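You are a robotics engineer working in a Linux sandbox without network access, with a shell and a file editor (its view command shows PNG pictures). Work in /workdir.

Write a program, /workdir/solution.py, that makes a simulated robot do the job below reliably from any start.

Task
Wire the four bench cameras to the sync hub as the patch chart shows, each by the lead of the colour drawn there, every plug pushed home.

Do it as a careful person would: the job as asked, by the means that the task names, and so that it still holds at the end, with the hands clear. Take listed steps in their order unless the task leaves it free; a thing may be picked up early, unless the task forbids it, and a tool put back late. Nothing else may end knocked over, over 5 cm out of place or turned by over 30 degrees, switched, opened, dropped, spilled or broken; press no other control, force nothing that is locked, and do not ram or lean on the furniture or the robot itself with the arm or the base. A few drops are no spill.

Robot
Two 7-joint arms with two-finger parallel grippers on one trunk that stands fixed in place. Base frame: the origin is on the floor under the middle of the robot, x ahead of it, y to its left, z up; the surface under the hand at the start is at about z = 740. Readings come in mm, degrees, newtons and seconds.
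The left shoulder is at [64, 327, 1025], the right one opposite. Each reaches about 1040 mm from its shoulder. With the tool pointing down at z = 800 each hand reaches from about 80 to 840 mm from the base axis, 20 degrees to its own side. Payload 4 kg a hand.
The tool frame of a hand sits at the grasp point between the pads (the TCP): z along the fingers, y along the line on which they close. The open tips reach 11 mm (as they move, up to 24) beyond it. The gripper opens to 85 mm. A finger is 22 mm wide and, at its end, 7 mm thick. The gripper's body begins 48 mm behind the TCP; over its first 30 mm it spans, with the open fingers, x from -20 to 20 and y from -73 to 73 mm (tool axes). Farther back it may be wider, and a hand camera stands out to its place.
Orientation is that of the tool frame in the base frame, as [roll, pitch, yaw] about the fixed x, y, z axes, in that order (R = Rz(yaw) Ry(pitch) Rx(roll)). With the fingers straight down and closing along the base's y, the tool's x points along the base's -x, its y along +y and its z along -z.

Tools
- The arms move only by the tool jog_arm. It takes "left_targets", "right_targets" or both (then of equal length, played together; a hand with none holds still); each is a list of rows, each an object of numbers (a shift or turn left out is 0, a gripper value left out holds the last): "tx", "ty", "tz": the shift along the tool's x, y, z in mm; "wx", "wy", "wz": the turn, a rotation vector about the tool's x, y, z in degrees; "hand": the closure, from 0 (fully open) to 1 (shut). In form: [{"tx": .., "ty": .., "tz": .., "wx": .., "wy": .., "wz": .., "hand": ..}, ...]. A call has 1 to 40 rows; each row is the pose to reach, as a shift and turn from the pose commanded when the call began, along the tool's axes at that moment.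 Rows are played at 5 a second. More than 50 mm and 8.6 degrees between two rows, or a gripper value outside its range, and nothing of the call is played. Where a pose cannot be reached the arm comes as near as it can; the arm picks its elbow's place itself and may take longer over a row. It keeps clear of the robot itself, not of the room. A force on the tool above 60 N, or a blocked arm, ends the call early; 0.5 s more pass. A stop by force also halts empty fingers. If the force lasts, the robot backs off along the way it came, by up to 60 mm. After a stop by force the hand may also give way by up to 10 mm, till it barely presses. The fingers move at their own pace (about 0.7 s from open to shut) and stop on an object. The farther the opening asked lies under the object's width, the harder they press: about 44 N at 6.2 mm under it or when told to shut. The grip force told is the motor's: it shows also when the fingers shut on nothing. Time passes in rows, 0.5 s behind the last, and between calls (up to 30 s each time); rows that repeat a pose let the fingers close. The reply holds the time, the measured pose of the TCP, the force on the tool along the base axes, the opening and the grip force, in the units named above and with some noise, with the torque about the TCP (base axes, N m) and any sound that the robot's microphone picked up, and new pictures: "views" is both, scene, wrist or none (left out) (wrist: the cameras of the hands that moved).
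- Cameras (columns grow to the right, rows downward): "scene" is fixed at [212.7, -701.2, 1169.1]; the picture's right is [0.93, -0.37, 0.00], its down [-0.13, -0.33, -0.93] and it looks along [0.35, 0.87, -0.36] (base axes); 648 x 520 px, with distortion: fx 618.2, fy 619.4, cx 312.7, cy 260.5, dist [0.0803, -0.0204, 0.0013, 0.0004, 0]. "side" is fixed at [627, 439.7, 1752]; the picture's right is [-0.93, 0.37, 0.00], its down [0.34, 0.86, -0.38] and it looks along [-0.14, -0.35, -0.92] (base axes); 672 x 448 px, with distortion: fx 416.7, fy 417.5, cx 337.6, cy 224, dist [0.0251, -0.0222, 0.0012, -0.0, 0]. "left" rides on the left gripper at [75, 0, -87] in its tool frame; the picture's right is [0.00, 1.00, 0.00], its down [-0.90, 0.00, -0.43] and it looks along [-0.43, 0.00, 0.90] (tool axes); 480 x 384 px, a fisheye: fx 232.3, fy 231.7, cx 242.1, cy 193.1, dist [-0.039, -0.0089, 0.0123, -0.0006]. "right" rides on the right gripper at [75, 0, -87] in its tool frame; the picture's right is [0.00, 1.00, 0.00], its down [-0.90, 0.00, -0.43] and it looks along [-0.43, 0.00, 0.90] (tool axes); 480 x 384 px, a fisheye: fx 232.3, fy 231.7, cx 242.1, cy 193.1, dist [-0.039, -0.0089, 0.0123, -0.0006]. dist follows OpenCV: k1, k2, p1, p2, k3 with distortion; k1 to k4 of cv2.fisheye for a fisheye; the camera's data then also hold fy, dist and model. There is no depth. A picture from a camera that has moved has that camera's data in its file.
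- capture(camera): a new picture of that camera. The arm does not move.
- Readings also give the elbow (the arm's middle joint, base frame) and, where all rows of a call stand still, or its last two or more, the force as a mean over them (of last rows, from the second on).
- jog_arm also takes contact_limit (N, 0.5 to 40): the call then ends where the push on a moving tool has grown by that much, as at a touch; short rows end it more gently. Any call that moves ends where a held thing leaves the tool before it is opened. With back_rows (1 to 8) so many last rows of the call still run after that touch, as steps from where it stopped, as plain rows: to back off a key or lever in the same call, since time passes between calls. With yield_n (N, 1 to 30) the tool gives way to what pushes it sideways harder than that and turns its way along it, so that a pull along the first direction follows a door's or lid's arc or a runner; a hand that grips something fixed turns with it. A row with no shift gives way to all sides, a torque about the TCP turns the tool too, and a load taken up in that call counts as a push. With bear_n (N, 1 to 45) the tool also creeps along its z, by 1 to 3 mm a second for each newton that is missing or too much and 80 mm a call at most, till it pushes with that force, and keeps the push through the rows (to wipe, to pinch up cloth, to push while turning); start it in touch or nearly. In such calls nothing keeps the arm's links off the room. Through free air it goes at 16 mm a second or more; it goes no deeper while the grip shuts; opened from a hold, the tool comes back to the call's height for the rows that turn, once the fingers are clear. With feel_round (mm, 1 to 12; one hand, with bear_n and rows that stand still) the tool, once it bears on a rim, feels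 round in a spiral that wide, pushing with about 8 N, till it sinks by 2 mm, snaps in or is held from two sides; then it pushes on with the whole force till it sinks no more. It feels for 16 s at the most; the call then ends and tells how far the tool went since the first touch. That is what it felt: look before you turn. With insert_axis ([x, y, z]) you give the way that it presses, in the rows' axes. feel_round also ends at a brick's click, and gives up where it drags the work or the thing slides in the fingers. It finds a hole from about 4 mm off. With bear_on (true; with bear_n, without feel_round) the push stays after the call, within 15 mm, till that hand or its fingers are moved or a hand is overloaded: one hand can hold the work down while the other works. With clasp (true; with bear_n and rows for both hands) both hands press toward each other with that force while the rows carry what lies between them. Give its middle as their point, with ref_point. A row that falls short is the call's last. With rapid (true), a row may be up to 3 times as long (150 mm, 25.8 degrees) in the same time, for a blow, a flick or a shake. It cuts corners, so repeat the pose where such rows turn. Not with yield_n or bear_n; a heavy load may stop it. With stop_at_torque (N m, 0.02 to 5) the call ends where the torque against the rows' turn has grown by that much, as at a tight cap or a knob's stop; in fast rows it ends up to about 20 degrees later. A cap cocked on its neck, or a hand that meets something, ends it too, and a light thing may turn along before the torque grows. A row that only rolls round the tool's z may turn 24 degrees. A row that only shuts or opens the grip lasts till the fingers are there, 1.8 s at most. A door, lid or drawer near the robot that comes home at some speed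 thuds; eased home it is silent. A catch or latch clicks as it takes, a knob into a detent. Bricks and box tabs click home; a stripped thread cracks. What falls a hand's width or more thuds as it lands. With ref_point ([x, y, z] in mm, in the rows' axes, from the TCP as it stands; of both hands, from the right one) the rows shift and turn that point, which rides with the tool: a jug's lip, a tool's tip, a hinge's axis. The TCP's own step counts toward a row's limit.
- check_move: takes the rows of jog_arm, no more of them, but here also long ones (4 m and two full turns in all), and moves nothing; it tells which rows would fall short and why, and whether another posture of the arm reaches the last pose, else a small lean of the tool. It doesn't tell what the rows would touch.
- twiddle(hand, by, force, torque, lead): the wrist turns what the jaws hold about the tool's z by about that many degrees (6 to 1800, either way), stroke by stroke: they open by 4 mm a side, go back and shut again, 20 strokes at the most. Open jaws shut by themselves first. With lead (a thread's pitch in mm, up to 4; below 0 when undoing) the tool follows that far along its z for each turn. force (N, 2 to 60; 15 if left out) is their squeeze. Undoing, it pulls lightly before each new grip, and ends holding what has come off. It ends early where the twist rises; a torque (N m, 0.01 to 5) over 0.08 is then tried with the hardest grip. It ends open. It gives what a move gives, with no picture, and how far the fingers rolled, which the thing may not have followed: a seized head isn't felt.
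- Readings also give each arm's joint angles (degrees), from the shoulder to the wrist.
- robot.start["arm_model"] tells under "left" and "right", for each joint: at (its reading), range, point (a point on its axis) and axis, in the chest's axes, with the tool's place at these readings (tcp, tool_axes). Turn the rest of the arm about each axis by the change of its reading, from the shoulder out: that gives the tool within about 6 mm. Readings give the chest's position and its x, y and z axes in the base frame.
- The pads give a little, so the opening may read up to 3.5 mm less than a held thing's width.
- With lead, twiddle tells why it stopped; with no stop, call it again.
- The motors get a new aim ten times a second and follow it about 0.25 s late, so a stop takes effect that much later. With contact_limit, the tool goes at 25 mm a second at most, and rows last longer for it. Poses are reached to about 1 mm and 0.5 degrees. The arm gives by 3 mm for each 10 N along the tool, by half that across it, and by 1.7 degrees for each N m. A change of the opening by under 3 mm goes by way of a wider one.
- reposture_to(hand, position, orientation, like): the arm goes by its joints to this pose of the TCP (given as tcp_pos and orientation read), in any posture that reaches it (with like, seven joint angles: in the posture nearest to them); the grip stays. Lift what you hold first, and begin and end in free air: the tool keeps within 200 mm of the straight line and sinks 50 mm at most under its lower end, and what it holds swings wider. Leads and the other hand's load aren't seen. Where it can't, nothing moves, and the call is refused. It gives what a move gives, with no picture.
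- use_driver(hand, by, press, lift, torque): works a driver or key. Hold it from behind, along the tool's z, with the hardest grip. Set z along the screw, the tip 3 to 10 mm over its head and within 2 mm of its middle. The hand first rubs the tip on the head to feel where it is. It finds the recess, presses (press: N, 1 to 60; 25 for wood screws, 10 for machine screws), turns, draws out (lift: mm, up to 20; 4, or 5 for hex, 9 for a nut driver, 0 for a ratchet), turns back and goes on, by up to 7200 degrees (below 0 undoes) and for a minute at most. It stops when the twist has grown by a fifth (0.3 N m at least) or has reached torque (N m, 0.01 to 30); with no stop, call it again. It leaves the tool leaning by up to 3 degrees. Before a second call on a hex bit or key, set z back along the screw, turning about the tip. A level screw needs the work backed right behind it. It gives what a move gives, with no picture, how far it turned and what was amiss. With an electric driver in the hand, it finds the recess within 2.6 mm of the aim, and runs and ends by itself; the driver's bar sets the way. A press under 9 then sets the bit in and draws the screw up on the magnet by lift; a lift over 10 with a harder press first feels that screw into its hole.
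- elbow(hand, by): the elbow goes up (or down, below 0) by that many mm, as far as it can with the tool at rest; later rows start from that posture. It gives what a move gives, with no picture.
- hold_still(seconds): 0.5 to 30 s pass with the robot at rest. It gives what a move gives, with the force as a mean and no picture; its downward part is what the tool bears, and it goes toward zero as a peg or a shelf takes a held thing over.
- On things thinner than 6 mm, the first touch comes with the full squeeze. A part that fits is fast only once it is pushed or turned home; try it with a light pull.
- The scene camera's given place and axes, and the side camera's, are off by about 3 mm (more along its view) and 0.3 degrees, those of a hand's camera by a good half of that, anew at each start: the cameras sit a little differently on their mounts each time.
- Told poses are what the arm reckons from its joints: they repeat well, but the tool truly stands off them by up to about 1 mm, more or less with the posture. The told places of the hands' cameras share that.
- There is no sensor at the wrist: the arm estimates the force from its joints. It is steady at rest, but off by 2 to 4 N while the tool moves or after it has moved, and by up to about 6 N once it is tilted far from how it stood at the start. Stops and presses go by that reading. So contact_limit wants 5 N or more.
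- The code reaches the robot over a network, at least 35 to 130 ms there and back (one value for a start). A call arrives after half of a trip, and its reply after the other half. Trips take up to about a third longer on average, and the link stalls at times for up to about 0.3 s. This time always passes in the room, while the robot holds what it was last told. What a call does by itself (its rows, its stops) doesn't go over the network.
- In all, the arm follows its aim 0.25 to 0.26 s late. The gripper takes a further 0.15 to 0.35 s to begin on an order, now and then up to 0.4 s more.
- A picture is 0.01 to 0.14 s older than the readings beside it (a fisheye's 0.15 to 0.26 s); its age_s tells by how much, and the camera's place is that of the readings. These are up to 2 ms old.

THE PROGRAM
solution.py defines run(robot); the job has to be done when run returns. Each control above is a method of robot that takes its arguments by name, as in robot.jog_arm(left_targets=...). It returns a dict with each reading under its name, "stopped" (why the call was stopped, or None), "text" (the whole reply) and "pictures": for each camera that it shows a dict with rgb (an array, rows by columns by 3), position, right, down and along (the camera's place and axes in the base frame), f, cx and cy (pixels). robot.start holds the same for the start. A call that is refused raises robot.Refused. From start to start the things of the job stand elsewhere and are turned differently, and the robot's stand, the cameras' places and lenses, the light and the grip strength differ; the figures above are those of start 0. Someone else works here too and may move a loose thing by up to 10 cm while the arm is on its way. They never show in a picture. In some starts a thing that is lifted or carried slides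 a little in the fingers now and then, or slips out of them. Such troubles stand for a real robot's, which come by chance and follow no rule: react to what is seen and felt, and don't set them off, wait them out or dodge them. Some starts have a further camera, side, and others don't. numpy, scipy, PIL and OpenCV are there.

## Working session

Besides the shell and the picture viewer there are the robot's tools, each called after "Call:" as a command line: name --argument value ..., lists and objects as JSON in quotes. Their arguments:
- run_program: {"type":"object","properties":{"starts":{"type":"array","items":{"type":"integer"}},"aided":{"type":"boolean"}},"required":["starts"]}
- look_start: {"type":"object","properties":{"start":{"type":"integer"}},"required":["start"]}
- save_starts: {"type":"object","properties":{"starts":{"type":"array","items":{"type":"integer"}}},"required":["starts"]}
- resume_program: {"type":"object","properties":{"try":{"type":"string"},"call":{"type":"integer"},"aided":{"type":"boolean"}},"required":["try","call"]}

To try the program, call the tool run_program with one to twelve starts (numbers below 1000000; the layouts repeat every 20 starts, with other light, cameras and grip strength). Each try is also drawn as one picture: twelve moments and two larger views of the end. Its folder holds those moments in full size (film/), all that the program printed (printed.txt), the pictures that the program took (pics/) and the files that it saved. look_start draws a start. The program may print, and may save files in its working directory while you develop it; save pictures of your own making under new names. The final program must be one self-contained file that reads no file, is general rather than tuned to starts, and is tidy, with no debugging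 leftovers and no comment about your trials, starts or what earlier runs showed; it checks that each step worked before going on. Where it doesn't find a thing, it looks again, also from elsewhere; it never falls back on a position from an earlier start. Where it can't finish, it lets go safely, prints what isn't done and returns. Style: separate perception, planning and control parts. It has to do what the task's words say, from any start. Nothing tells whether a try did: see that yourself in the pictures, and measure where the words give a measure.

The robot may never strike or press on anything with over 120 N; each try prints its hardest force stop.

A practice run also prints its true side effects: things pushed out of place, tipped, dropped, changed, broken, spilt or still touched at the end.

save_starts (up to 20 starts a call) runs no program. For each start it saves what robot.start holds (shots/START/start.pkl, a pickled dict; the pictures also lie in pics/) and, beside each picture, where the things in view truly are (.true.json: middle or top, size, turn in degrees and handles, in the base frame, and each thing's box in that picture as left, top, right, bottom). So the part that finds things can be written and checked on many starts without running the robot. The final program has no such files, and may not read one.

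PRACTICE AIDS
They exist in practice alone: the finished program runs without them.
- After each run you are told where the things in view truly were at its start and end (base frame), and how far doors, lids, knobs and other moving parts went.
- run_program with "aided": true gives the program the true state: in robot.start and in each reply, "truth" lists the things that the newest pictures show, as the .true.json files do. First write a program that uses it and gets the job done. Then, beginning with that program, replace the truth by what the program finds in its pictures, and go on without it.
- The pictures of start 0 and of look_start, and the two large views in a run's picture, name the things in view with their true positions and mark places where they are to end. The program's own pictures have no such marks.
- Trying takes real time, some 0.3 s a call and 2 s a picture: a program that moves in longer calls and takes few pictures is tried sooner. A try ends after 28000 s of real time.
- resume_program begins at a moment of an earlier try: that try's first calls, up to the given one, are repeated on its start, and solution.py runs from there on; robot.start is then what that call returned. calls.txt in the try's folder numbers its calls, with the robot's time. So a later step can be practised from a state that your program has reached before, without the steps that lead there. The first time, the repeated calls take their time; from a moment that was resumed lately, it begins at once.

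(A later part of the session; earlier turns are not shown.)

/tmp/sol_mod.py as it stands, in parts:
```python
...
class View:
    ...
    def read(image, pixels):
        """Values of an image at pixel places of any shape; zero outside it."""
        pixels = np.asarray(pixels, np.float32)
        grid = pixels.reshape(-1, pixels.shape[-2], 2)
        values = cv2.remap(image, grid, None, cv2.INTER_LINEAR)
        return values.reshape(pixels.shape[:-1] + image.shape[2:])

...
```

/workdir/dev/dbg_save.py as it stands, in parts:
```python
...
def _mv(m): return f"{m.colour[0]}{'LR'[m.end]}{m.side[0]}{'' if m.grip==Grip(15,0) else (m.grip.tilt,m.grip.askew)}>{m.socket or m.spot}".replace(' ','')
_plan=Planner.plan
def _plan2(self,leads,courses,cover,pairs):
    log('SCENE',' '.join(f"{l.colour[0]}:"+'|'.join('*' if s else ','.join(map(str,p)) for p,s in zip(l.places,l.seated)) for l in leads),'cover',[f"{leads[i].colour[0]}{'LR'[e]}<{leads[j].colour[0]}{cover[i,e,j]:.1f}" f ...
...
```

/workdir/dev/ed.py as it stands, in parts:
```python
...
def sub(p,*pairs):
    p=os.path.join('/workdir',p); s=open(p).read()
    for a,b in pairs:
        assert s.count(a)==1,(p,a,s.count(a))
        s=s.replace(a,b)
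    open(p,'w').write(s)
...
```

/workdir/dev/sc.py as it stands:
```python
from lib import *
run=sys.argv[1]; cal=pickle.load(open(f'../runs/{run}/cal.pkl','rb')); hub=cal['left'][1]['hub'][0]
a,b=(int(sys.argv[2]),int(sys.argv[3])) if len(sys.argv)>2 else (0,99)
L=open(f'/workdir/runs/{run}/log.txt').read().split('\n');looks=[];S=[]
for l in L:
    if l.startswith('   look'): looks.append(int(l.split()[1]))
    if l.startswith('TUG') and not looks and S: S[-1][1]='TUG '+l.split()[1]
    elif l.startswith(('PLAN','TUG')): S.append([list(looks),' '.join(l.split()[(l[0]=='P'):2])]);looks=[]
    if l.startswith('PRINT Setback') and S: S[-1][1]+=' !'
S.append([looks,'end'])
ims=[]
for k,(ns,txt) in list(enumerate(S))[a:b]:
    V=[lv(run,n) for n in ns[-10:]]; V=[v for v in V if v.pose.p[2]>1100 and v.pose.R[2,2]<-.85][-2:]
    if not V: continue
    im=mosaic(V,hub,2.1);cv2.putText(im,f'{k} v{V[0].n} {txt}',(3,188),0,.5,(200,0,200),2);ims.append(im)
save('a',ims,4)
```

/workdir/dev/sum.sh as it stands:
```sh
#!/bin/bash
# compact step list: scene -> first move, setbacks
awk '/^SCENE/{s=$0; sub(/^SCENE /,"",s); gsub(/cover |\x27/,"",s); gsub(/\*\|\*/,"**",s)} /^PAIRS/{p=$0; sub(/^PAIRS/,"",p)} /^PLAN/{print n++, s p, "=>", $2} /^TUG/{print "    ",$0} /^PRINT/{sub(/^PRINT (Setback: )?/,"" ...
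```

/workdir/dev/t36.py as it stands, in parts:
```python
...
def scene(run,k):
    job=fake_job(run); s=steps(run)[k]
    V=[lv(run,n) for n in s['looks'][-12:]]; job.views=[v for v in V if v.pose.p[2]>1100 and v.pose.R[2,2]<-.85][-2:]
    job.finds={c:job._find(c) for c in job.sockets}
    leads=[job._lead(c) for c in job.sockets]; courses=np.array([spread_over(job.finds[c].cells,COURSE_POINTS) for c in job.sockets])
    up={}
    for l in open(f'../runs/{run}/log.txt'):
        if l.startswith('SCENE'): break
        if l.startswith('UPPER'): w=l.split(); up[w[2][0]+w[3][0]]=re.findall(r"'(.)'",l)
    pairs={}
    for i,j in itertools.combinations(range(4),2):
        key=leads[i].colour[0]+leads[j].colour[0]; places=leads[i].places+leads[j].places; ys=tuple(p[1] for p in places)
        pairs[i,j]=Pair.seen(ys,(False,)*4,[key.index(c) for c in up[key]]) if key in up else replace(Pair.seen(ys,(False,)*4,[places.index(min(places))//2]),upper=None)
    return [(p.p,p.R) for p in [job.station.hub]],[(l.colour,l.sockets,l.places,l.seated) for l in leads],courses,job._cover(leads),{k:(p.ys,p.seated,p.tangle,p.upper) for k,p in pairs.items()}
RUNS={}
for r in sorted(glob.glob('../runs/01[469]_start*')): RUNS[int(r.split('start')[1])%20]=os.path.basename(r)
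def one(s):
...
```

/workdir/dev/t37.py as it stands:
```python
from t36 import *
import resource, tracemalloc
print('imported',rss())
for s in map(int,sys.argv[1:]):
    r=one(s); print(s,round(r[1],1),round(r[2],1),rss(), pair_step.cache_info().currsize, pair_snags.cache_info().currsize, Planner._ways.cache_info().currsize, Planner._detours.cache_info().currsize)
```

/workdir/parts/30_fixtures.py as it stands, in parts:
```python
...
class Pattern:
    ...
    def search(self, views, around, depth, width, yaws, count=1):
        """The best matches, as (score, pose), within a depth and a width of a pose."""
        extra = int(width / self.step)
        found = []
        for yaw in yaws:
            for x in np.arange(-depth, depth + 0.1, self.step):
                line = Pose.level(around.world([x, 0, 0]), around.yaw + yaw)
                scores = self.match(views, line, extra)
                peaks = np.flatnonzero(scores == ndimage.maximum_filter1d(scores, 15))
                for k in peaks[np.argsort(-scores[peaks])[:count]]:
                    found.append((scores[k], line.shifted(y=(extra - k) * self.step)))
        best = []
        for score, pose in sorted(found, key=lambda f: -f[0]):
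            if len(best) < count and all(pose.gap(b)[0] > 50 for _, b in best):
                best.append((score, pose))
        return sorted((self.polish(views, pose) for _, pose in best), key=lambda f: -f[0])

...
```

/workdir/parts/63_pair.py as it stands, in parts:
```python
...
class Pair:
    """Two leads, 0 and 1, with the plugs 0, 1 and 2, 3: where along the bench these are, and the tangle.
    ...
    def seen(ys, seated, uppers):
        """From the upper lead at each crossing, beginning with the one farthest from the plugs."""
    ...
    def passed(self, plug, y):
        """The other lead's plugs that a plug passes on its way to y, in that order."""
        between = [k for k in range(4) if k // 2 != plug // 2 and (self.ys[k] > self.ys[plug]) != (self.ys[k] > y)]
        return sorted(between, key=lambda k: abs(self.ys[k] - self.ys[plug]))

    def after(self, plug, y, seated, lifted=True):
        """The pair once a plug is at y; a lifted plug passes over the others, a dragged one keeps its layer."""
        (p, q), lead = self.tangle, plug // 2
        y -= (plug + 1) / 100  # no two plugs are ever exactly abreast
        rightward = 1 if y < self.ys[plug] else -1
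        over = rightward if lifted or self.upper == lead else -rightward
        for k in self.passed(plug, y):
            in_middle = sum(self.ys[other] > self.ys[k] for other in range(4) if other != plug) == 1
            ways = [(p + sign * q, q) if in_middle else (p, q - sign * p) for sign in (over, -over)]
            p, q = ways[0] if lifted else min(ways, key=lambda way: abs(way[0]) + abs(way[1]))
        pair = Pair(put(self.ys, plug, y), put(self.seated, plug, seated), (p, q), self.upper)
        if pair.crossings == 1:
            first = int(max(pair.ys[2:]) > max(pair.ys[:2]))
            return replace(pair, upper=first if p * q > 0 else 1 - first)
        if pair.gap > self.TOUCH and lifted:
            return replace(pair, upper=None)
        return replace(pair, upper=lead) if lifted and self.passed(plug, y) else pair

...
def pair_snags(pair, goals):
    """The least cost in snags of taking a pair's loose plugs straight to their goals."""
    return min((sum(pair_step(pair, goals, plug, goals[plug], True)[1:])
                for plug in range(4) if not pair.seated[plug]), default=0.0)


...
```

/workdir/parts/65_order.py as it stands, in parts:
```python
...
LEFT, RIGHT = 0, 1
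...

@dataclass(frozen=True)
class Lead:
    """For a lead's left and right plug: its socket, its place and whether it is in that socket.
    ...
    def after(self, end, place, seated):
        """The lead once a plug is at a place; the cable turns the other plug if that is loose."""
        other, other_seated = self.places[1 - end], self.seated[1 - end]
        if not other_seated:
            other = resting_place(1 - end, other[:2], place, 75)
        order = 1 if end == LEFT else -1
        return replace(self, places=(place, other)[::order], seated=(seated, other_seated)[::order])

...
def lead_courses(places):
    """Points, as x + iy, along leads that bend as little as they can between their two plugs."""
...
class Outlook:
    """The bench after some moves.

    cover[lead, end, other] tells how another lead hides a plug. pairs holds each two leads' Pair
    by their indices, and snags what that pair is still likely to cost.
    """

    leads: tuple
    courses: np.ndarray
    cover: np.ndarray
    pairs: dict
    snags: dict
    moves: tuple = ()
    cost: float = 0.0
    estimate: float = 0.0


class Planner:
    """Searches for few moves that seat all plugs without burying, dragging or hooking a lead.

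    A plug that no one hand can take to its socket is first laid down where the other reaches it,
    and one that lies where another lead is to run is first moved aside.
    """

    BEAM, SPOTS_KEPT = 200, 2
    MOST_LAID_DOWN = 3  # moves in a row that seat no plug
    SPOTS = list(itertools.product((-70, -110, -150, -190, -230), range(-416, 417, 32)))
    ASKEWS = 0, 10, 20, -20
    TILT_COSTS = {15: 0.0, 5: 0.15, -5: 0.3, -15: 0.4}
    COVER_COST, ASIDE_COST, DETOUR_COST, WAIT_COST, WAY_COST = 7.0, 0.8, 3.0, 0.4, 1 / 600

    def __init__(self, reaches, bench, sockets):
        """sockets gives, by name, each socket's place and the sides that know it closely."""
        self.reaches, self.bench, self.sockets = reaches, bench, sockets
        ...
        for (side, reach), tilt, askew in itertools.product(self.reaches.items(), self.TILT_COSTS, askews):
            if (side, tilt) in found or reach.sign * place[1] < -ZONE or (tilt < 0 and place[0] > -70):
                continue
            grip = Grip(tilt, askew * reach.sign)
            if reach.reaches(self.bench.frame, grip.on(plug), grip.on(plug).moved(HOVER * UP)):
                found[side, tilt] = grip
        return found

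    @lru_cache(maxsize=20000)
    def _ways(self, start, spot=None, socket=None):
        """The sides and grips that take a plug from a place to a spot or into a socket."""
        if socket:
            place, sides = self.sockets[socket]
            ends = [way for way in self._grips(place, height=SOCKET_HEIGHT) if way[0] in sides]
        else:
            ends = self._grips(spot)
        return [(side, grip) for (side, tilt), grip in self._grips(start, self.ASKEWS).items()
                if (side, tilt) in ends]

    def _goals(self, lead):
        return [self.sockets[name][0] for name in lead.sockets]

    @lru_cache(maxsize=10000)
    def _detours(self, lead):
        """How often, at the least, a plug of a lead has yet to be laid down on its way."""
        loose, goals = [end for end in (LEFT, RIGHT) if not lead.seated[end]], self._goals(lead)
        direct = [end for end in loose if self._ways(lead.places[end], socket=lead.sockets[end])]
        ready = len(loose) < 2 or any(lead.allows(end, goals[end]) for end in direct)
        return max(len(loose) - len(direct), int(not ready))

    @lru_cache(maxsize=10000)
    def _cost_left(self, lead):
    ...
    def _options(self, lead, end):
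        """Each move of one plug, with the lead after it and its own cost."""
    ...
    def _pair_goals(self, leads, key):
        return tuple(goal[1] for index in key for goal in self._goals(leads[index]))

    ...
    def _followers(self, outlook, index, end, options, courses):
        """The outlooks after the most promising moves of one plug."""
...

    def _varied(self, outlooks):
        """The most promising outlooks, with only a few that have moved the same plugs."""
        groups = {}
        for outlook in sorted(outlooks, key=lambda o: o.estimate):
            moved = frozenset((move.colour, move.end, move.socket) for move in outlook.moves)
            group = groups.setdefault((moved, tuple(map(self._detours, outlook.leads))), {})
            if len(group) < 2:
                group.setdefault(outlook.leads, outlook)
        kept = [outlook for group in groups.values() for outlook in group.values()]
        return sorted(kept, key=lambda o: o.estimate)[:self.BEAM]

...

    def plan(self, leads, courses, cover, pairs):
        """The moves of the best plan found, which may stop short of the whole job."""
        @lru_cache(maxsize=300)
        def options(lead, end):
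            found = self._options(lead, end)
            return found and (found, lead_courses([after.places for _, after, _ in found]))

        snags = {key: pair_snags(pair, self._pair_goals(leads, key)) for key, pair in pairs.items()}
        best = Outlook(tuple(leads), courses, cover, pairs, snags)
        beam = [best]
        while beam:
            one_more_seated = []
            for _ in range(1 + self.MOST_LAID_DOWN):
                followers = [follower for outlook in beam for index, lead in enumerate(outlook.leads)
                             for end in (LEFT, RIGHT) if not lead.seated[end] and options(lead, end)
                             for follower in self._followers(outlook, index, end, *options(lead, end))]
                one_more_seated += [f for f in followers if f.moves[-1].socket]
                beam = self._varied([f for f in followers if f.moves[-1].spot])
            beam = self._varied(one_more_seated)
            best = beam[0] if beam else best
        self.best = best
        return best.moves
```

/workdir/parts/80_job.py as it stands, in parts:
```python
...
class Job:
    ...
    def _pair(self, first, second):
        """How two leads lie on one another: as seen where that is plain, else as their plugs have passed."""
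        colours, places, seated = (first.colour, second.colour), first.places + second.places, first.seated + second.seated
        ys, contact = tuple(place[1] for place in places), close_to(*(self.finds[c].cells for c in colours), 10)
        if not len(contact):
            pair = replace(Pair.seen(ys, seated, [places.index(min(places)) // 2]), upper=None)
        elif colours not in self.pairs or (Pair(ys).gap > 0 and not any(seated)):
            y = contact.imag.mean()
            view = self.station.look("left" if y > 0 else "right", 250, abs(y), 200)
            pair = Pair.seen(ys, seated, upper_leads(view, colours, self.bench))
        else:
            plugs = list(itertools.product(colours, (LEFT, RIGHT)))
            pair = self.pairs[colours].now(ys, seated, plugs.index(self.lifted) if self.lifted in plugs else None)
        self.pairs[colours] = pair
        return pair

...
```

```bash
cd /workdir/dev; python3 sc.py 020_start106 0 9; grep -h '^PLAN' ../runs/020_start106/log.txt | head -6 | cut -c1-200
```

```text
PLAN yRl>3 rLr>(-190,0,45) bLl>4 bRr>D rRr>5 rLl>B gRl>(-70,64,-15) gLl>(-230,128,45) gRr>C gLl>2 yLl>A 27.1
PLAN rLr>(-230,0,45) bLl>4 bRr>D rRr(15,-10)>5 gRl>(-150,0,-45) gLl>2 gRr>C yLl>A rLl>B 23.0
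PLAN bLl>4 bRr>D rRr>5 gRl>(-150,0,-45) gLl>2 gRr>C yLl>A rLl>B 19.6
PLAN bRr>D gRl(-5,0)>(-190,320,-45) yLl>A rRr>5 rLl>B gRl(5,10)>(-230,0,-45) gLl>2 gRr>C 21.5
PLAN rLl>(-150,32,45) rRr>5 rLl>B gRl>(-110,0,-45) gLl>2 gRr>C yLl>A 28.5
PLAN gRl(-5,0)>(-190,320,-45) yLl>A rRr>5 rLl>B gRl(5,10)>(-230,0,-45) gLl>2 gRr>C 31.7
```

View /workdir/view/a.png

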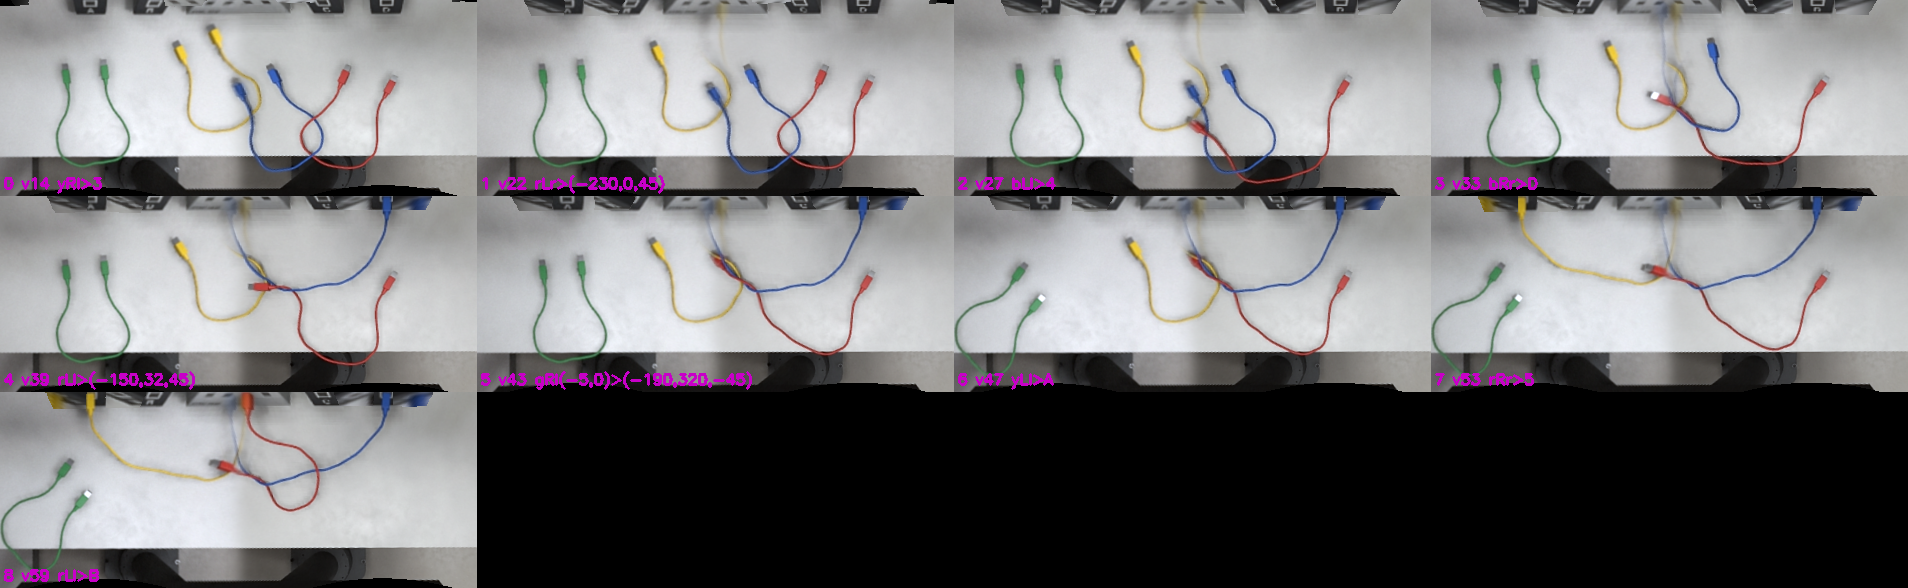

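```bash
cd /workdir/dev; sed -n 1,60p ../parts/10_geometry.py; grep -n "replace(" ../parts/*.py | cut -c1-60
```

```text
"""Wire the bench cameras to the sync hub as the patch chart shows.

Lengths are in mm, angles in degrees, forces in N; places are in the base frame.
"""
import itertools
import math
import re
from collections import Counter
from contextlib import suppress
from dataclasses import dataclass, replace
from functools import cached_property, lru_cache

import cv2
import numpy as np
from scipy import ndimage
from scipy.optimize import least_squares, linear_sum_assignment
from scipy.sparse.csgraph import minimum_spanning_tree
from scipy.spatial import cKDTree
from scipy.spatial.transform import Rotation

# ======================================================================================
# Geometry and the sizes of the parts
# ======================================================================================

UP = np.array([0.0, 0.0, 1.0])
SIDES = {"left": 1, "right": -1}
TABLE_Z = 740.0
BENCH_DEPTH = 300.0  # from the fronts of the fixtures to the table's near edge

SOCKET_HEIGHT = 41.7
SOCKET_Z = TABLE_Z + SOCKET_HEIGHT
PORT_COUNT, PORT_PITCH, PORT_SIZE = 6, 34.0, (12.8, 8.8)
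FRAME_OUTER, FRAME_INNER = (25.8, 22.6), (18.4, 15.0)  # white frame round a camera's socket
LETTERS = "ABCD"
HUES = {"red": 2.0, "yellow": 48.0, "green": 134.0, "blue": 221.0}

# A plug's frame: origin in the middle of the body's front, x toward the nose, z up.
BODY_LENGTH, BODY_WIDTH, BODY_HEIGHT = 25.0, 15.0, 13.0
NOSE_LENGTH, BOOT_LENGTH, CABLE_RADIUS = 14.0, 14.0, 2.3
CABLE_LENGTH = 440.0  # between the boots
LEAD_LENGTH = CABLE_LENGTH + 2 * (BODY_LENGTH + BOOT_LENGTH)

CAMERA_IN_TOOL = np.array([75.0, 0.0, -87.0])
FINGER_REACH, FINGER_WIDTH, FINGER_THICKNESS, FULL_OPENING = 24.3, 22.0, 7.0, 85.0


def unit(v):
    v = np.asarray(v, float)
    return v / (np.linalg.norm(v, axis=-1, keepdims=True) + 1e-12)


def wrap(angle):
    return (angle + 180.0) % 360.0 - 180.0


def put(values, index, value):
    return (*values[:index], value, *values[index + 1:])


def turn(axes, angles):
../parts/60_plan.py:88:        for grip in (self, *(replace(
../parts/63_pair.py:60:            return replace(pair, uppe
../parts/63_pair.py:62:            return replace(pair, uppe
../parts/63_pair.py:63:        return replace(pair, upper=le
../parts/65_order.py:38:        return replace(self, places=
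../parts/80_job.py:217:            pair = replace(Pair.seen(
```

```bash
cd /workdir/dev; cat > /tmp/e.py <<'E'
from ed import *
sub('parts/10_geometry.py',("from functools import cached_property, lru_cache\n","from functools import cached_property, lru_cache\nfrom typing import NamedTuple\n"))
sub('parts/63_pair.py',
("@dataclass(frozen=True)\nclass Pair:","class Pair(NamedTuple):"),
("return replace(pair, upper=first if","return pair._replace(upper=first if"),
("return replace(pair, upper=None)","return pair._replace(upper=None)"),
("return replace(pair, upper=lead) if lifted and self.passed(plug, y) else pair","return pair._replace(upper=lead) if lifted and passed else pair"),
("        for k in self.passed(plug, y):\n","        passed = self.passed(plug, y)\n        for k in passed:\n"),
("@lru_cache(maxsize=10000)\ndef pair_snags","@lru_cache(maxsize=40000)\ndef pair_snags"),
("@lru_cache(maxsize=20000)\ndef pair_step","@lru_cache(maxsize=40000)\ndef pair_step"),
)
sub('parts/80_job.py',("pair = replace(Pair.seen(ys, seated, [places.index(min(places)) // 2]), upper=None)","pair = Pair.seen(ys, seated, [places.index(min(places)) // 2])._replace(upper=None)"))
sub('parts/65_order.py',
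("@dataclass(frozen=True)\nclass Lead:","class Lead(NamedTuple):"),
("return replace(self, places=(place, other)[::order], seated=(seated, other_seated)[::order])","return Lead(self.colour, self.sockets, (place, other)[::order], (seated, other_seated)[::order])"),
("    BEAM, SPOTS_KEPT = 200, 2\n","    BEAMS, SPOTS_KEPT = (70, 200), 2\n    FAIR_COST = 4.5  # of seating one plug; a dearer plan calls for a wider search\n"),
("    def _varied(self, outlooks):","    def _varied(self, outlooks, count):"),
("[:self.BEAM]","[:count]"),
)
s=open('/workdir/parts/65_order.py').read()
i=s.index("    def plan(self, leads, courses, cover, pairs):")
s=s[:i]+'''    def _search(self, start, width):
        """The best outlook that a beam search of some width gets to, seating one more plug each round."""
        @lru_cache(maxsize=300)
        def options(lead, end):
            found = self._options(lead, end)
            return found and (found, lead_courses([after.places for _, after, _ in found]))

        beam = [start]
        while beam:
            best, one_more_seated = beam[0], []
            for _ in range(1 + self.MOST_LAID_DOWN):
                followers = [follower for outlook in beam for index, lead in enumerate(outlook.leads)
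                             for end in (LEFT, RIGHT) if not lead.seated[end] and options(lead, end)
                             for follower in self._followers(outlook, index, end, *options(lead, end))]
                one_more_seated += [f for f in followers if f.moves[-1].socket]
                beam = self._varied([f for f in followers if f.moves[-1].spot], width)
            beam = self._varied(one_more_seated, width)
        return best

    def plan(self, leads, courses, cover, pairs):
        """The moves of the best plan found, which may stop short of the whole job."""
        snags = {key: pair_snags(pair, self._pair_goals(leads, key)) for key, pair in pairs.items()}
        start = Outlook(tuple(leads), courses, cover, pairs, snags)
        for width in self.BEAMS:
            best = self._search(start, width)
            if not best.loose and best.cost < self.FAIR_COST * start.loose:
                break
        return best.moves
'''
s=s.replace("""    estimate: float = 0.0

""","""    estimate: float = 0.0

    @property
    def loose(self):
        return sum(lead.seated.count(False) for lead in self.leads)

""")
open('/workdir/parts/65_order.py','w').write(s)
sub('dev/dbg_save.py',("_plan=Planner.plan\n","_se=Planner._search\ndef _se2(self,*a):\n    self.best=_se(self,*a); return self.best\nPlanner._search=_se2\n_plan=Planner.plan\n"))
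open('/workdir/dev/fake.py','a').write("_se=Planner._search\ndef _se2(self,*a):\n    self.best=_se(self,*a); return self.best\nPlanner._search=_se2\n")
sub('dev/t36.py',("replace(Pair.seen(ys,(False,)*4,[places.index(min(places))//2]),upper=None)","Pair.seen(ys,(False,)*4,[places.index(min(places))//2])._replace(upper=None)"),("'../runs/01[469]_start*')): RUNS","'../runs/01[469]_start*')+['../runs/020_start110','../runs/020_start111']): RUNS"))
E
PYTHONPATH=. python3 /tmp/e.py; OMP_NUM_THREADS=1 python3 t37.py 9 0 6;  OMP_NUM_THREADS=1 python3 t36.py
```

```text
imported (92, 92)
9 9.4 27.9 (185, 184) 40000 40000 20000 7315
0 9.5 20.2 (197, 197) 40000 40000 20000 10000
6 23.8 30.7 (237, 237) 40000 40000 20000 10000
0:20.2 1:34.6 2:18.8 3:23.1 4:21.2 5:26.2 6:30.7 7:23.1 8:21.2 9:27.9 10:22.2 11:17.7 12:29.3 13:19.3 14:21.7 15:20.5 16:29.3 17:25.6 18:29.4 19:23.6 | mean 24.28 time 11.0
```

```bash
cd /workdir; cat parts/70_arm.py parts/75_hand.py
```

```text
# ======================================================================================
# Control: one arm
# ======================================================================================

WORK_POSTURE = [-10, 20, -40, 90, 15, 75, 150]


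class Setback(Exception):
    """A step failed in a way that a new look and a new plan may mend."""


class Slip(Setback):
    """A plug that was held has left the fingers."""


class Stuck(Exception):
    """The job can't go on."""


def closure(opening):
    return float(np.interp(opening, [0, 15, 26, 43, 60, 85], [1, 0.82, 0.7, 0.5, 0.3, 0]))


class Arm:
    """Moves one hand by poses in the base frame and takes its pictures."""

    def __init__(self, robot, side):
        self.robot, self.side, self.sign = robot, side, SIDES[side]
        self.reply = robot.start
        self.reach = Reach(robot.start, side)
        self.calibration = Calibration()
        self.heard = Counter()
        self.shut = False

    def _call(self, control, **arguments):
        reply = getattr(self.robot, control)(**arguments)
        self.reply = {**self.reply, **reply}
        for sounds in re.findall(r"^heard(.*)", reply["text"], re.MULTILINE):
            self.heard.update(re.findall(r"\w+", sounds))
        return not reply["stopped"]

    def _reading(self, name):
        return self.reply[f"{self.side}_{name}"]

    @property
    def pose(self):
        return Pose(np.array(self._reading("tcp_pos"), float), turn("xyz", self._reading("orientation")))

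    @property
    def force(self):
        return np.array(self._reading("contact_force"), float)

    @property
    def joints(self):
        return np.array(self._reading("joint angles"), float)

    @property
    def elbow(self):
        return np.array(self._reading("elbow"), float)

    @property
    def opening(self):
        return float(self._reading("width"))

    def _rows(self, path, step, spin):
        rows, start, back = [], self.pose, self.pose.inverse()
        for goal in path:
            distance, angle = start.gap(goal)
            count = int(max(1, np.ceil(distance / step), np.ceil(angle / spin)))
            for k in range(1, count + 1):
                row = back @ start.toward(goal, k / count)
                values = [*row.p, *Rotation.from_matrix(row.R).as_rotvec(degrees=True)]
                rows.append(dict(zip(("tx", "ty", "tz", "wx", "wy", "wz"), map(float, values))))
            start = goal
        return rows

    def _play(self, rows, **options):
        return self._call("jog_arm", **{f"{self.side}_targets": rows}, **options)

    def move(self, *path, step=40.0, spin=8.0, opening=None, rest=0, **options):
        """Go through the poses; returns whether the call ran to its end."""
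        rows = self._rows(path, step, spin)
        rows += [dict(rows[-1]) for _ in range(rest)]
        if opening is not None:
            for row in rows:
                row["hand"] = closure(opening)
        return self._play(rows, **options)

    def go(self, *path, **options):
        """Move through free air, and make sure that the hand got there."""
        if not self.move(*path, **options):
            raise Setback(f"the {self.side} hand was stopped: {self.reply['stopped']}")
        distance, angle = self.pose.gap(path[-1])
        if distance > 8 or angle > 5:
            raise Setback(f"the {self.side} hand fell short of its goal")

    def settle(self, goal, tolerance=1.0):
        """Take out what the motors left of the way to a pose."""
        for _ in range(3):
            distance, angle = self.pose.gap(goal)
            if distance + 0.5 * angle < tolerance:
                break
            self.move(goal, rest=1)

    def grip(self, opening):
        self.shut = opening < BODY_HEIGHT
        self._play([{"hand": closure(opening)}] * 3)

    def unwind(self):
        """Take the posture with the elbow up and the wrist in mid range, unless the arm has it."""
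        if self.joints[1] < 0 or self.joints[6] < 0:
            with suppress(self.robot.Refused):
                self._call("reposture_to", hand=self.side, position=self.pose.p.tolist(),
                           orientation=[180, 0, 180], like=WORK_POSTURE)

    def look(self):
        self._call("capture", camera=self.side)
        return View(self.reply["pictures"][self.side], self.pose, self.opening).correct(self.calibration.mount)

    def look_from(self, tool, opening=None):
        if self.pose.gap(tool)[0] > 5 or opening is not None:
            self.move(tool, opening=opening, rest=2)
        return self.look()


# ======================================================================================
# Control: handling a plug
# ======================================================================================


class Hand(Arm):
    """Takes a plug from the table, and pushes it into a socket or lays it down."""

    LIFT = 65.0  # carries a plug over the plugs and cables that are in their sockets
    SLIP = 2.5  # a plug that has slid more than this in the fingers is taken anew
    RELEASE = 19.5  # an opening that keeps the fingers off the neighbouring plugs
    WIDE = 34.0  # an opening in which a plug that its cable turns doesn't jam
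    NARROW = 18.5  # an opening that lets no other cable in beside the plug
    SQUEEZE = 7.0  # the opening asked for to hold a plug with the full force
    AIMS = [(0, 0), (0, 2.5), (0, -2.5), (2.5, 0), (-2.5, 0), (0, 5), (0, -5)]

    def __init__(self, robot, side):
        super().__init__(robot, side)
        self.colour = None
        self.held = None  # the held plug's pose in the tool frame
        self.advance = None  # where the picture showed its front when it was taken

    @property
    def bench(self):
        return BenchMap(self.calibration.fixtures["hub"])

    def socket(self, name):
        """A socket's pose as this arm reckons it: a camera's by its letter, a port's by number."""
        fixtures = self.calibration.fixtures
        return fixtures.get(name) if name in LETTERS else fixtures["hub"].shifted(y=-port_offset(int(name)))

    def pick(self, colour, plug, grip, seated, obstacles):
        for attempt in range(3):
            plug, view = self._sight(colour, plug, grip, seated)
            grip = grip.with_room(plug, obstacles, self.reach, self.bench)
            if not grip:
                raise Setback(f"there is no room for the hand at the {colour} plug")
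            across = leads_across(view, colour, plug, 5)
            if len(across) < 2:
                break
            if np.ptp(across) > 20 or attempt == 2:
                raise Setback(f"the {colour} plug lies under another lead")
            plug = self._draw_out(plug, grip, across)
        crowded = len(leads_across(view, colour, plug, 17)) > 2 and not grip.askew
        self._take(colour, plug, grip.on(plug), self.NARROW if crowded else grip.opening)
        self.advance = plug_advance(self.look(), colour, self.pose @ self.held)
        if self.advance is None:
            self.held = None
            raise Setback(f"the {colour} plug doesn't show between the fingers")
        room = min(0.0, -35 - self.bench.place(plug)[0])
        self._carry(self.pose.moved(self.LIFT * UP + room * self.bench.frame.R[:, 0]), step=18)

    def _sight(self, colour, plug, grip, seated):
        """Stop over a plug; returns where it lies now, and the picture."""
        for _ in range(2):
            self.go(grip.on(plug).moved(HOVER * UP), opening=grip.opening, rest=2)
            view = self.look()
            found = [pose for _, pose in find_plugs(view, colour, self.bench, seated)]
            nearest = min(found, key=lambda pose: sum(pose.gap(plug)), default=None)
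            distance, angle = nearest.gap(plug) if nearest else (np.inf, np.inf)
            if distance > 35 or angle > 25:
                raise Setback(f"the {colour} plug isn't where it was")
            plug = nearest
            if distance < 8 and angle < 8:
                break
        return plug, view

    def _draw_out(self, plug, grip, across):
        """Slide a plug from under a lead that lies across it, held by the end that is free."""
        if across.mean() > -BODY_LENGTH / 2:
            hold, way = np.clip(across.min() - 3, -18, 0), across.min() - NOSE_LENGTH - 20
        else:
            hold, way = np.clip(across.max() + 31, 0, 20), across.max() + BODY_LENGTH + 30
        self._close_at(grip.on(plug.shifted(x=hold)), self.NARROW)
        start = self.pose
        self.move(start.moved(2 * UP + way * plug.R[:, 0]), step=5, contact_limit=8)
        plug = plug.moved((self.pose.p - start.p) * [1, 1, 0])
        self.withdraw()
        return plug

    def tug(self, tug):
        """Take a cable, draw it along above the other leads, and lay it down."""
        self.go(tug.start.moved(HOVER * UP), opening=tug.OPENING, rest=2)
        offset = cable_offset(self.look(), tug.colour, Pose.level([*tug.start.p[:2], TABLE_Z + 5], tug.start.yaw))
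        if offset is None:
            raise Setback(f"the {tug.colour} cable isn't where it was")
        self._close_at(tug.start.shifted(y=offset), tug.OPENING, 0.0)
        if not 0.8 < self.opening < 3 * CABLE_RADIUS:
            raise Setback(f"the fingers shut at {self.opening} mm, not on the {tug.colour} cable")
        for tool in tug.path:
            if not self.move(tool, step=8, spin=5, contact_limit=8):
                break
        self.move(self.pose.moved((tug.start.p[2] + 5 - self.pose.p[2]) * UP), step=8, contact_limit=8)
        self.withdraw()

    def _close_at(self, tool, opening, squeeze=SQUEEZE):
        """Lower the open fingers to a pose and shut them; a cable may keep them a little higher."""
        self.go(tool.moved(22 * UP), opening=opening, rest=2 * (abs(opening - self.opening) > 2))
        self.settle(tool.moved(22 * UP), 1.5)
        self.move(tool, step=8, contact_limit=10)
        above = self.pose.p[2] - tool.p[2]
        if above > 5.5:
            raise Setback(f"something is in the way of the {self.side} hand's fingers")
        self.settle(tool.moved(max(above, 0) * UP), 1.2)
        self.grip(squeeze)

    def _take(self, colour, plug, tool, opening):
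        """Close on a plug's sides and note how it sits in the hand."""
        self._close_at(tool, opening)
        if abs(self.opening - BODY_WIDTH) > 0.9:
            raise Setback(f"the fingers shut at {self.opening} mm, not on the {colour} plug's sides")
        between = Pose.level([*self.pose.p[:2], plug.p[2]], self.pose.yaw)
        middle = between.local(plug.world([-BODY_LENGTH / 2, 0, 0]))[0]
        self.colour, self.held = colour, self.pose.inverse() @ between.shifted(x=middle + BODY_LENGTH / 2)

    def _carry(self, *path, step=25, **options):
        try:
            self.go(*path, step=step, **options)
        finally:
            if self.opening < BODY_HEIGHT - 3:
                self.held = None
        if self.held is None:
            raise Slip(f"the {self.colour} plug slipped out of the fingers")

    def put_down(self, place):
        tool = self.bench.plug_at(place) @ self.held.inverse()
        self._carry(tool.moved(self.LIFT * UP), tool.moved(15 * UP))
        self.move(tool, step=5, contact_limit=8)
        self.withdraw(self.WIDE)

    def let_go(self, place):
        """Lay down what the hand still holds, and take it clear."""
        try:
            if self.held:
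                self.put_down(place)
        except Setback as setback:
            print(f"Setback: {setback}.")
        self.withdraw()

    def withdraw(self, opening=RELEASE):
        """Open the fingers and rise clear of the leads."""
        if self.shut:
            self.grip(max(opening, self.opening + 4.5))
        self.held = None
        if self.pose.p[2] < SOCKET_Z + 70:
            back = -unit(self.pose.R[:, 1] @ turn("z", 90))
            self.move(self.pose.moved(25 * UP + 4 * back), self.pose.moved(70 * UP + 30 * back), step=18, rest=2)

    def plug_in(self, socket):
        """Put the held plug into a socket, let go of it and see that it is home."""
        ahead, home = socket.R[:, 0], socket @ self.held.inverse()
        self._carry(home.moved(17 * UP - 80 * ahead), home.moved(6 * UP - 34 * ahead), rest=2)
        self._check_grip()
        if not any(self._enter(socket.shifted(y=y, z=z)) for y, z in self.AIMS):
            raise Setback(f"the {self.colour} plug doesn't go into its socket")
        self.withdraw()
        self.see_home(self.colour, socket, self.look())

    def _sits_as_taken(self):
        advance = plug_advance(self.look(), self.colour, self.pose @ self.held)
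        return advance is not None and abs(advance - self.advance) <= self.SLIP

    def _check_grip(self):
        if not self._sits_as_taken():
            raise Setback(f"the {self.colour} plug has slid in the fingers")

    def _depth(self, socket):
        return socket.local((self.pose @ self.held).p)[0]

    def _enter(self, aim):
        """Try the nose at one aim; push on if it goes in, else draw back."""
        ahead, home = aim.R[:, 0], aim @ self.held.inverse()
        before = home.moved(-(NOSE_LENGTH + 4) * ahead)
        self._carry(before, step=10)
        self.settle(before)
        start = self.pose
        snaps = self.heard["snap"]
        self.move(home.moved(-2 * ahead), step=3, contact_limit=14)
        if self._depth(aim) > 4 - NOSE_LENGTH:
            guided = self.pose.p - start.p
            self._push(aim, guided - ahead * (guided @ ahead))
            if self.heard["snap"] > snaps or (self._depth(aim) > -3 and self._sits_as_taken()):
                return True
        self._carry(before.moved(-2 * ahead), step=5)
        self._check_grip()
        return False

    def _push(self, socket, sideways=0.0):
        beyond = (14 - self._depth(socket)) * socket.R[:, 0]
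        self.move(self.pose.moved(beyond + sideways), step=2.5, contact_limit=20)

    def see_home(self, colour, socket, view, doubted=False):
        """Take hold of a plug again and push it if it is in doubt or shows a gap to its socket."""
        for most_gap in (-np.inf if doubted else 1.7, 2.6, 3.2):
            advance = plug_advance(view, colour, socket.shifted(x=-4))
            if advance is not None and 4 - advance < most_gap:
                return
            if advance is None or most_gap > 3:
                raise Setback(f"the {colour} plug isn't home")
            plug = socket.shifted(x=advance - 4)
            self.go(Grip().on(plug).moved(70 * UP), opening=self.RELEASE + 2)
            self._take(colour, plug, Grip().on(plug), self.RELEASE + 2)
            self._push(socket)
            self.withdraw()
            view = self.look()
```

```bash
cd /workdir; dev/sum.sh 019_start86 | cut -c1-160; grep -l "shut at 1[23]\.[0-9]" runs/*/log.txt; grep -h "^PRINT Setback" runs/01[4-9]*/log.txt runs/02*/log.txt | sed -E 's/[0-9]+\.[0-9]+/N/; s/(red|green|blue|yellow)/C/; s/(left|right)/S/' | cut -c1-90 | sort | uniq -c | sort -rn
```

```text
0 y:-70,127,24|-44,56,27 r:-126,-228,-22|-147,-324,-28 g:-118,361,8|-109,281,6 b:-148,-1,28|-126,-74,28 [] yb0b rb2r => bLl>4
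     TUG red ('right', (-181, -204, -34), (-230, -170, -34))
1 y:-70,127,24|-35,54,21 r:-176,-193,-19|-147,-324,-30 g:-118,361,8|-109,281,6 b:-147,-1,28|-126,-74,28 [] yb0b rb2r => bLl>4
     TUG red ('right', (-274, -144, -37), (-258, -15, -37))
2 y:-69,127,24|-35,54,21 r:-176,-81,-30|-188,-280,-54 g:-118,361,8|-109,281,6 b:-148,-1,25|-124,-75,21 [] yb0b rb2r => rLl>(-70,-64,-15)
3 y:-70,127,24|-35,54,21 r:-83,-60,-1|-189,-279,-54 g:-118,361,7|-109,281,6 b:-148,-1,24|-124,-75,21 [bR<r0.4] yr0r yb0b rb1b => bLl>4
4 y:-70,127,24|-35,54,21 r:-83,-60,5|-189,-279,-55 g:-118,361,7|-110,281,6 b:*|-88,-101,-8 [] yr0r yb0b rb1b => bRr>D
5 y:-70,127,24|-35,54,21 r:-82,-60,6|-189,-278,-55 g:-118,361,8|-110,281,6 b:** [] yr0r rb0b => rRr>(-150,-320,-30)
6 y:-70,127,24|-35,54,21 r:-85,-59,21|-156,-322,-40 g:-118,361,7|-110,281,6 b:** [] rb1r => yRl>3
7 y:-70,126,17|* r:-85,-59,21|-156,-322,-40 g:-118,362,8|-109,281,6 b:** [] rb1r => rRr>(-70,-160,15)
8 y:-70,126,17|* r:-85,-59,21|-76,-160,14 g:-118,362,8|-110,282,6 b:** [] rb0r => rLl>B
9 y:-71,127,18|* r:*|-19,-95,6 g:-118,361,7|-110,281,6 b:** [yL<r1.0] yr0r rb1r => rRl>(-70,64,-30)
10 y:-70,126,18|* r:*|-85,102,50 g:-119,361,8|-110,281,6 b:** [yL<r1.0, rR<y1.0] yr1r => rRl>5
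     ! the fingers shut at 13.2 mm, not on the red plug's sides.
11 y:-80,127,23|* r:*|-86,102,50 g:-118,362,8|-109,282,6 b:** [yL<r1.0, rR<y1.0] yr1r => rRr>5
     ! the fingers shut at 13.2 mm, not on the red plug's sides.
12 y:-80,128,24|* r:*|-87,103,51 g:-118,362,8|-109,282,6 b:** [yL<r1.0, rR<y1.0] yr1r => rRl(5,0)>5
     TUG red ('left', (-114, 52, 80), (-137, -76, 35))
13 y:-75,155,28|* r:*|-73,78,46 g:-119,361,7|-110,282,6 b:** [yL<r0.4] yr1r => rRl(5,0)>5
     ! the fingers shut at 13.2 mm, not on the red plug's sides.
14 y:-75,156,28|* r:*|-74,80,46 g:-118,362,8|-110,282,6 b:** [yL<r0.4] yr1r => rRr(5,0)>5
     ! the fingers shut at 13.2 mm, not on the red plug's sides.
15 y:-75,155,27|* r:*|-77,81,41 g:-119,361,8|-110,281,6 b:** [yL<r0.3] yr1r => rRl>5
     TUG red ('right', (-141, -27, 41), (-200, -39, 41))
16 y:-75,155,26|* r:*|-216,100,123 g:-119,361,7|-110,281,6 b:** [yL<r0.3] yr1r => rRl>5
17 y:-75,156,26|* r:** g:-119,363,8|-110,283,6 b:** [yL<r0.3] yr0r rb1r => yLl>(-70,224,30)
18 y:-72,224,39|* r:** g:-118,362,8|-110,282,5 b:** [] yr1y rb1r => gRl>(-230,0,-45)
19 y:-72,224,39|* r:** g:-138,331,42|-239,4,-46 b:** [] yr1y rg1 rb1r => yLl>A
20 y:** r:** g:-139,331,42|-239,4,-47 b:** [] yr1y rg1 rb1r => gLl>2
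21 y:** r:** g:*|-241,-32,-76 b:** [] yr1y yg1g rg0g rb1r gb1 => gRr>C
     ! All four cameras are wired as the chart shows.
runs/013_start24/log.txt
runs/013_start32/log.txt
runs/019_start86/log.txt
     23 PRINT Setback: there is no room for the hand at the C plug.
     22 PRINT Setback: the C plug isn't where it was.
     17 PRINT Setback: the C plug slipped out of the fingers.
      8 PRINT Setback: the fingers shut at N mm, not on the C plug's sides.
      6 PRINT Setback: the fingers shut at N mm, not on the C cable.
      5 PRINT Setback: something is in the way of the S hand's fingers.
      4 PRINT Setback: the C plug lies under another lead.
      3 PRINT Setback: the C plug has slid in the fingers.
      2 PRINT Setback: the C plug doesn't show between the fingers.
      1 PRINT Setback: the S hand fell short of its goal.
```

```bash
cd /workdir; cat dev/mkresume.py; awk '/^PLAN/{n++} n==11' runs/019_start86/log.txt | cut -c1-140 | head -24; grep -c . runs/019_start86/calls.txt; sed -n 1,40p dev/lib.py | tail -28
```

```text
import sys,pickle,base64
run=sys.argv[1]; s=int(run.split('start')[1])%20
st=pickle.load(open(f'/workdir/shots/{s}/start.pkl','rb'))
cal=pickle.load(open(f'/workdir/runs/{run}/cal.pkl','rb'))
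blob=base64.b64encode(pickle.dumps((cal,{k:st[k] for k in ('arm_model','chest position','chest axes')}))).decode()
open('/tmp/resume_part.py','w').write(f'''
import base64 as _b64
_cal,_st=_pk.loads(_b64.b64decode("{blob}"))
def _sr3(self):
    for k,h in self.station.hands.items():
        h.calibration.mount=_cal[k][0]; h.calibration.fixtures={{n:Pose(*p) for n,p in _cal[k][1].items()}}
    self.station.hub=self.station.hands['left'].calibration.fixtures['hub']
    _pk.dump(_cal,open('cal.pkl','wb'))
    return {{'A':('yellow',3),'B':('red',5),'C':('green',2),'D':('blue',4)}}
Survey.run=_sr3
_run3=run
def run(robot):
    for k,v in _st.items(): robot.start.setdefault(k,v)
    _run3(robot)
''')
PLAN rRl>5 gRl>(-70,64,-15) gLl>(-190,160,45) gRr>C gLl>2 yLl>A 19.4
   #216 l 346.1 10 [461.1  67.5 843.4] 49.5 F [-0.7 -0.9  0.2] w 26.1 E [255, 169, 1361] j [41, 37, -3, 97, 23, 49, 72]
   look 74 left
   #218 l 347.8 3 [469.   65.1 844.1] 46.4 F [-0.4 -0.7  0.3] w 26.1 E [257, 172, 1362] j [40, 37, -4, 97, 24, 48, 74]
   look 75 left
   across red 17 19 -5.0 13.0
   #220 l 349.8 4 [469.6  64.6 791.1] 46.0 F [ 0.  -1.1  0.2] w 18.9 E [279, 150, 1335] j [40, 42, -3, 99, 26, 41, 72]
   #221 l 351.2 3 [468.7  64.4 769.1] 46.0 F [-0.2 -1.4 -0.6] w 18.9 E [287, 139, 1323] j [41, 45, -2, 100, 27, 39, 70] contact_limit
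   #222 l 352.9 3 [468.7  64.2 769.1] 46.1 F [-0.9 -1.4 -1.1] w 13.2 E [286, 138, 1324] j [41, 45, -2, 100, 27, 38, 70]
PRINT Setback: the fingers shut at 13.2 mm, not on the red plug's sides.
   #223 l 354.4 3 [468.7  64.1 769.1] 46.1 F [-0.9 -1.4 -1.1] w 20.1 E [286, 138, 1324] j [41, 45, -2, 100, 27, 38, 70]
   #224 l 356.4 7 [447.8  42.6 839.5] 46.0 F [-0.3  0.1 -0.7] w 20.1 E [251, 160, 1359] j [43, 38, -5, 97, 24, 48, 71]
   #225 l 359.1 10 [ 435.3  280.6 1025.3] -0.1 F [0.5 0.4 0. ] w 20.1 E [183, 452, 1409] j [-42, 25, -70, 96, 24, 76, 147]
   look 76 left
   look 77 right
SCENE y:-80,127,23|* r:*|-86,102,50 g:-118,362,8|-109,282,6 b:*|* cover ['yL<r1.0', 'rR<y1.0']
PAIRS yr1r
450
def allv(run): return [lv(run,int(os.path.basename(f)[1:4])) for f in sorted(glob.glob(f'/workdir/runs/{run}/v[0-9]*.pkl'))]
def save(name,ims,cols=4,sc=1):
    ims=[cv2.resize(np.ascontiguousarray(i),None,fx=sc,fy=sc,interpolation=cv2.INTER_CUBIC) if sc!=1 else i for i in ims]
    ims=[np.repeat(i[...,None],3,2) if i.ndim==2 else i for i in ims]
    h=max(i.shape[0] for i in ims);w=max(i.shape[1] for i in ims)
    ims=[np.pad(np.clip(i,0,255).astype(np.uint8),((0,h-i.shape[0]),(0,w-i.shape[1]),(0,0))) for i in ims]
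    while len(ims)%cols: ims.append(ims[0]*0)
    cv2.imwrite(f'/workdir/view/{name}.png',np.vstack([np.hstack(ims[i:i+cols]) for i in range(0,len(ims),cols)])[...,::-1])
def plug_truth(things):
    out=[]
    for t in things:
        if t['name'].endswith('plug'):
            P=Pose.level(t['centre'],t['yaw']+90); out.append((t['name'].split()[0],P.shifted(x=12.5),t['tilt']))
    return out
def start_truth(s):
    seen={}
    for f in glob.glob(f'/workdir/shots/{s%20}/pics/*.true.json'):
        for t in json.load(open(f))['things']: seen[(t['name'],tuple(t['centre']))]=t
    return plug_truth(seen.values())
def rough7(s): return {k:Pose(*p) for k,p in pickle.load(open('/workdir/dev/rough7.pkl','rb'))[s].items()}
def crop(v,P,img=None,r=22,sc=8,draw=()):
    c=v.project(P).round().astype(int); o=c-r
    im=np.pad(v.rgb if img is None else np.repeat(np.clip(img,0,255)[...,None],3,2).astype(np.uint8),((r,r),(r,r),(0,0)))[c[1]:c[1]+2*r,c[0]:c[0]+2*r]
    im=cv2.resize(im,None,fx=sc,fy=sc,interpolation=cv2.INTER_CUBIC)
    for pose,col in draw:
        for piece in PLUG_PIECES:
            q=((v.project(pose.world(piece))-o+.5)*sc-.5).astype(np.int32)
            cv2.polylines(im,[cv2.convexHull(q)],True,col,1)
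```

```bash
cd /workdir; cat parts/60_plan.py
```

```text
# ======================================================================================
# Planning: reach and grips
# ======================================================================================

ELBOW_ROOM = 530.0  # how far to the side of the hub an elbow may go
ZONE = 130.0  # how far beyond the hub's middle a hand may go
HOVER = 75.0  # how far above a plug a hand stops to look at it


class Reach:
    """Which tool poses an arm reaches with its elbow up, and how far out the elbow has to go."""

    def __init__(self, start, side):
        model = start["arm_model"][side]
        chest = Pose(np.array(start["chest position"], float), np.array(start["chest axes"], float).T)
        self.sign = SIDES[side]
        self.shoulder, elbow, wrist = chest.world(model["point"])[1::2]
        self.upper, self.fore = np.linalg.norm(elbow - self.shoulder), np.linalg.norm(wrist - elbow)
        self.hand = np.linalg.norm(chest.world(model["tcp"]) - wrist)

    def elbow_out(self, tool):
        """The least distance of the elbow to the arm's own side; infinite if out of reach."""
        wrist = tool.world([0, 0, -self.hand])
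        length = np.linalg.norm(wrist - self.shoulder)
        if not 270 < length < self.upper + self.fore - 22:
            return np.inf
        axis = (wrist - self.shoulder) / length
        along = (self.upper ** 2 - self.fore ** 2 + length ** 2) / (2 * length)
        up = unit(UP - axis * axis[2])
        swing = np.radians(np.arange(0, 71, 2.5))[:, None]
        elbows = self.shoulder + along * axis + np.sqrt(self.upper ** 2 - along ** 2) * (
            np.cos(swing) * up + np.sin(swing) * self.sign * np.cross(up, axis))
        forearm = unit(wrist - elbows) @ tool.R
        roll = np.degrees(np.arctan2(-self.sign * forearm[:, 1], -forearm[:, 0])) % 360
        within_limits = (roll > 10) & (roll < 220) & (forearm[:, 2] > np.cos(np.radians(110)))
        return (self.sign * elbows[within_limits, 1]).min(initial=np.inf)

    def reaches(self, hub, *tools):
        return all(self.elbow_out(tool) - self.sign * hub.p[1] < ELBOW_ROOM for tool in tools)


class Obstacles:
    """The fronts of the fixtures and the plugs in their sockets, for a hand that comes from above."""

    def __init__(self, bench, camera_ys, seated_ys):
        columns = [(0, y, 70) for y in range(-112, 113, 8)]
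        columns += [(x, y + side, top) for y in camera_ys for side in range(-32, 33, 8)
                    for x, top in ((0, 62), (25, 142))]
        columns += [(x, y + side, 49) for y in seated_ys for side in (-7, 7) for x in range(-48, 0, 8)]
        self.points = bench.frame.world([(x, y, z) for x, y, top in columns for z in range(top, 0, -10)])

    def clear_of(self, tool, opening):
        points = tool.local(self.points)
        depth = np.interp(points[:, 2], [-20, -5], [21, FINGER_WIDTH / 2 + 1])
        width = opening / 2 + np.interp(points[:, 2], [-48, -12, FINGER_REACH], [48, 28, FINGER_THICKNESS + 2])
        in_gripper = (np.abs(points[:, 0]) < depth) & (np.abs(points[:, 1]) < width)
        return not (in_gripper | (np.linalg.norm(points - CAMERA_IN_TOOL, axis=1) < 40)).any()


@dataclass(frozen=True)
class Grip:
    """How the fingers take a plug: leaning by tilt, and askew of it till they have closed."""

    tilt: float = 15.0
    askew: float = 0.0

    @property
    def tool(self):
        """The tool's pose in the frame of the held plug, with the tips just off the table."""
        sin, cos = np.sin(np.radians(self.tilt)), np.cos(np.radians(self.tilt))
        back = 3.0 + 0.15 * abs(15 - self.tilt) + FINGER_REACH * sin + FINGER_WIDTH / 2 * cos
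        up = 1.5 + FINGER_REACH * cos + FINGER_WIDTH / 2 * abs(sin) - BODY_HEIGHT / 2
        return Pose(np.array([-back, 0, up]), tool_axes(0, self.tilt))

    @property
    def opening(self):
        return 26.0 + 0.35 * abs(self.askew)

    def on(self, plug):
        """The tool's pose for taking a plug."""
        middle = plug.shifted(x=-BODY_LENGTH / 2)
        return Pose.level(middle.p, plug.yaw + self.askew).shifted(x=BODY_LENGTH / 2) @ self.tool

    def with_room(self, plug, obstacles, reach, bench):
        """This grip, or one turned askew as far as it takes to clear the obstacles; None if none does."""
        for grip in (self, *(replace(self, askew=askew) for askew in (0, 8, -8, 16, -16, 24, -24))):
            tool = grip.on(plug)
            if obstacles.clear_of(tool, grip.opening) and (grip is self or reach.reaches(bench.frame, tool)):
                return grip
        return None
```

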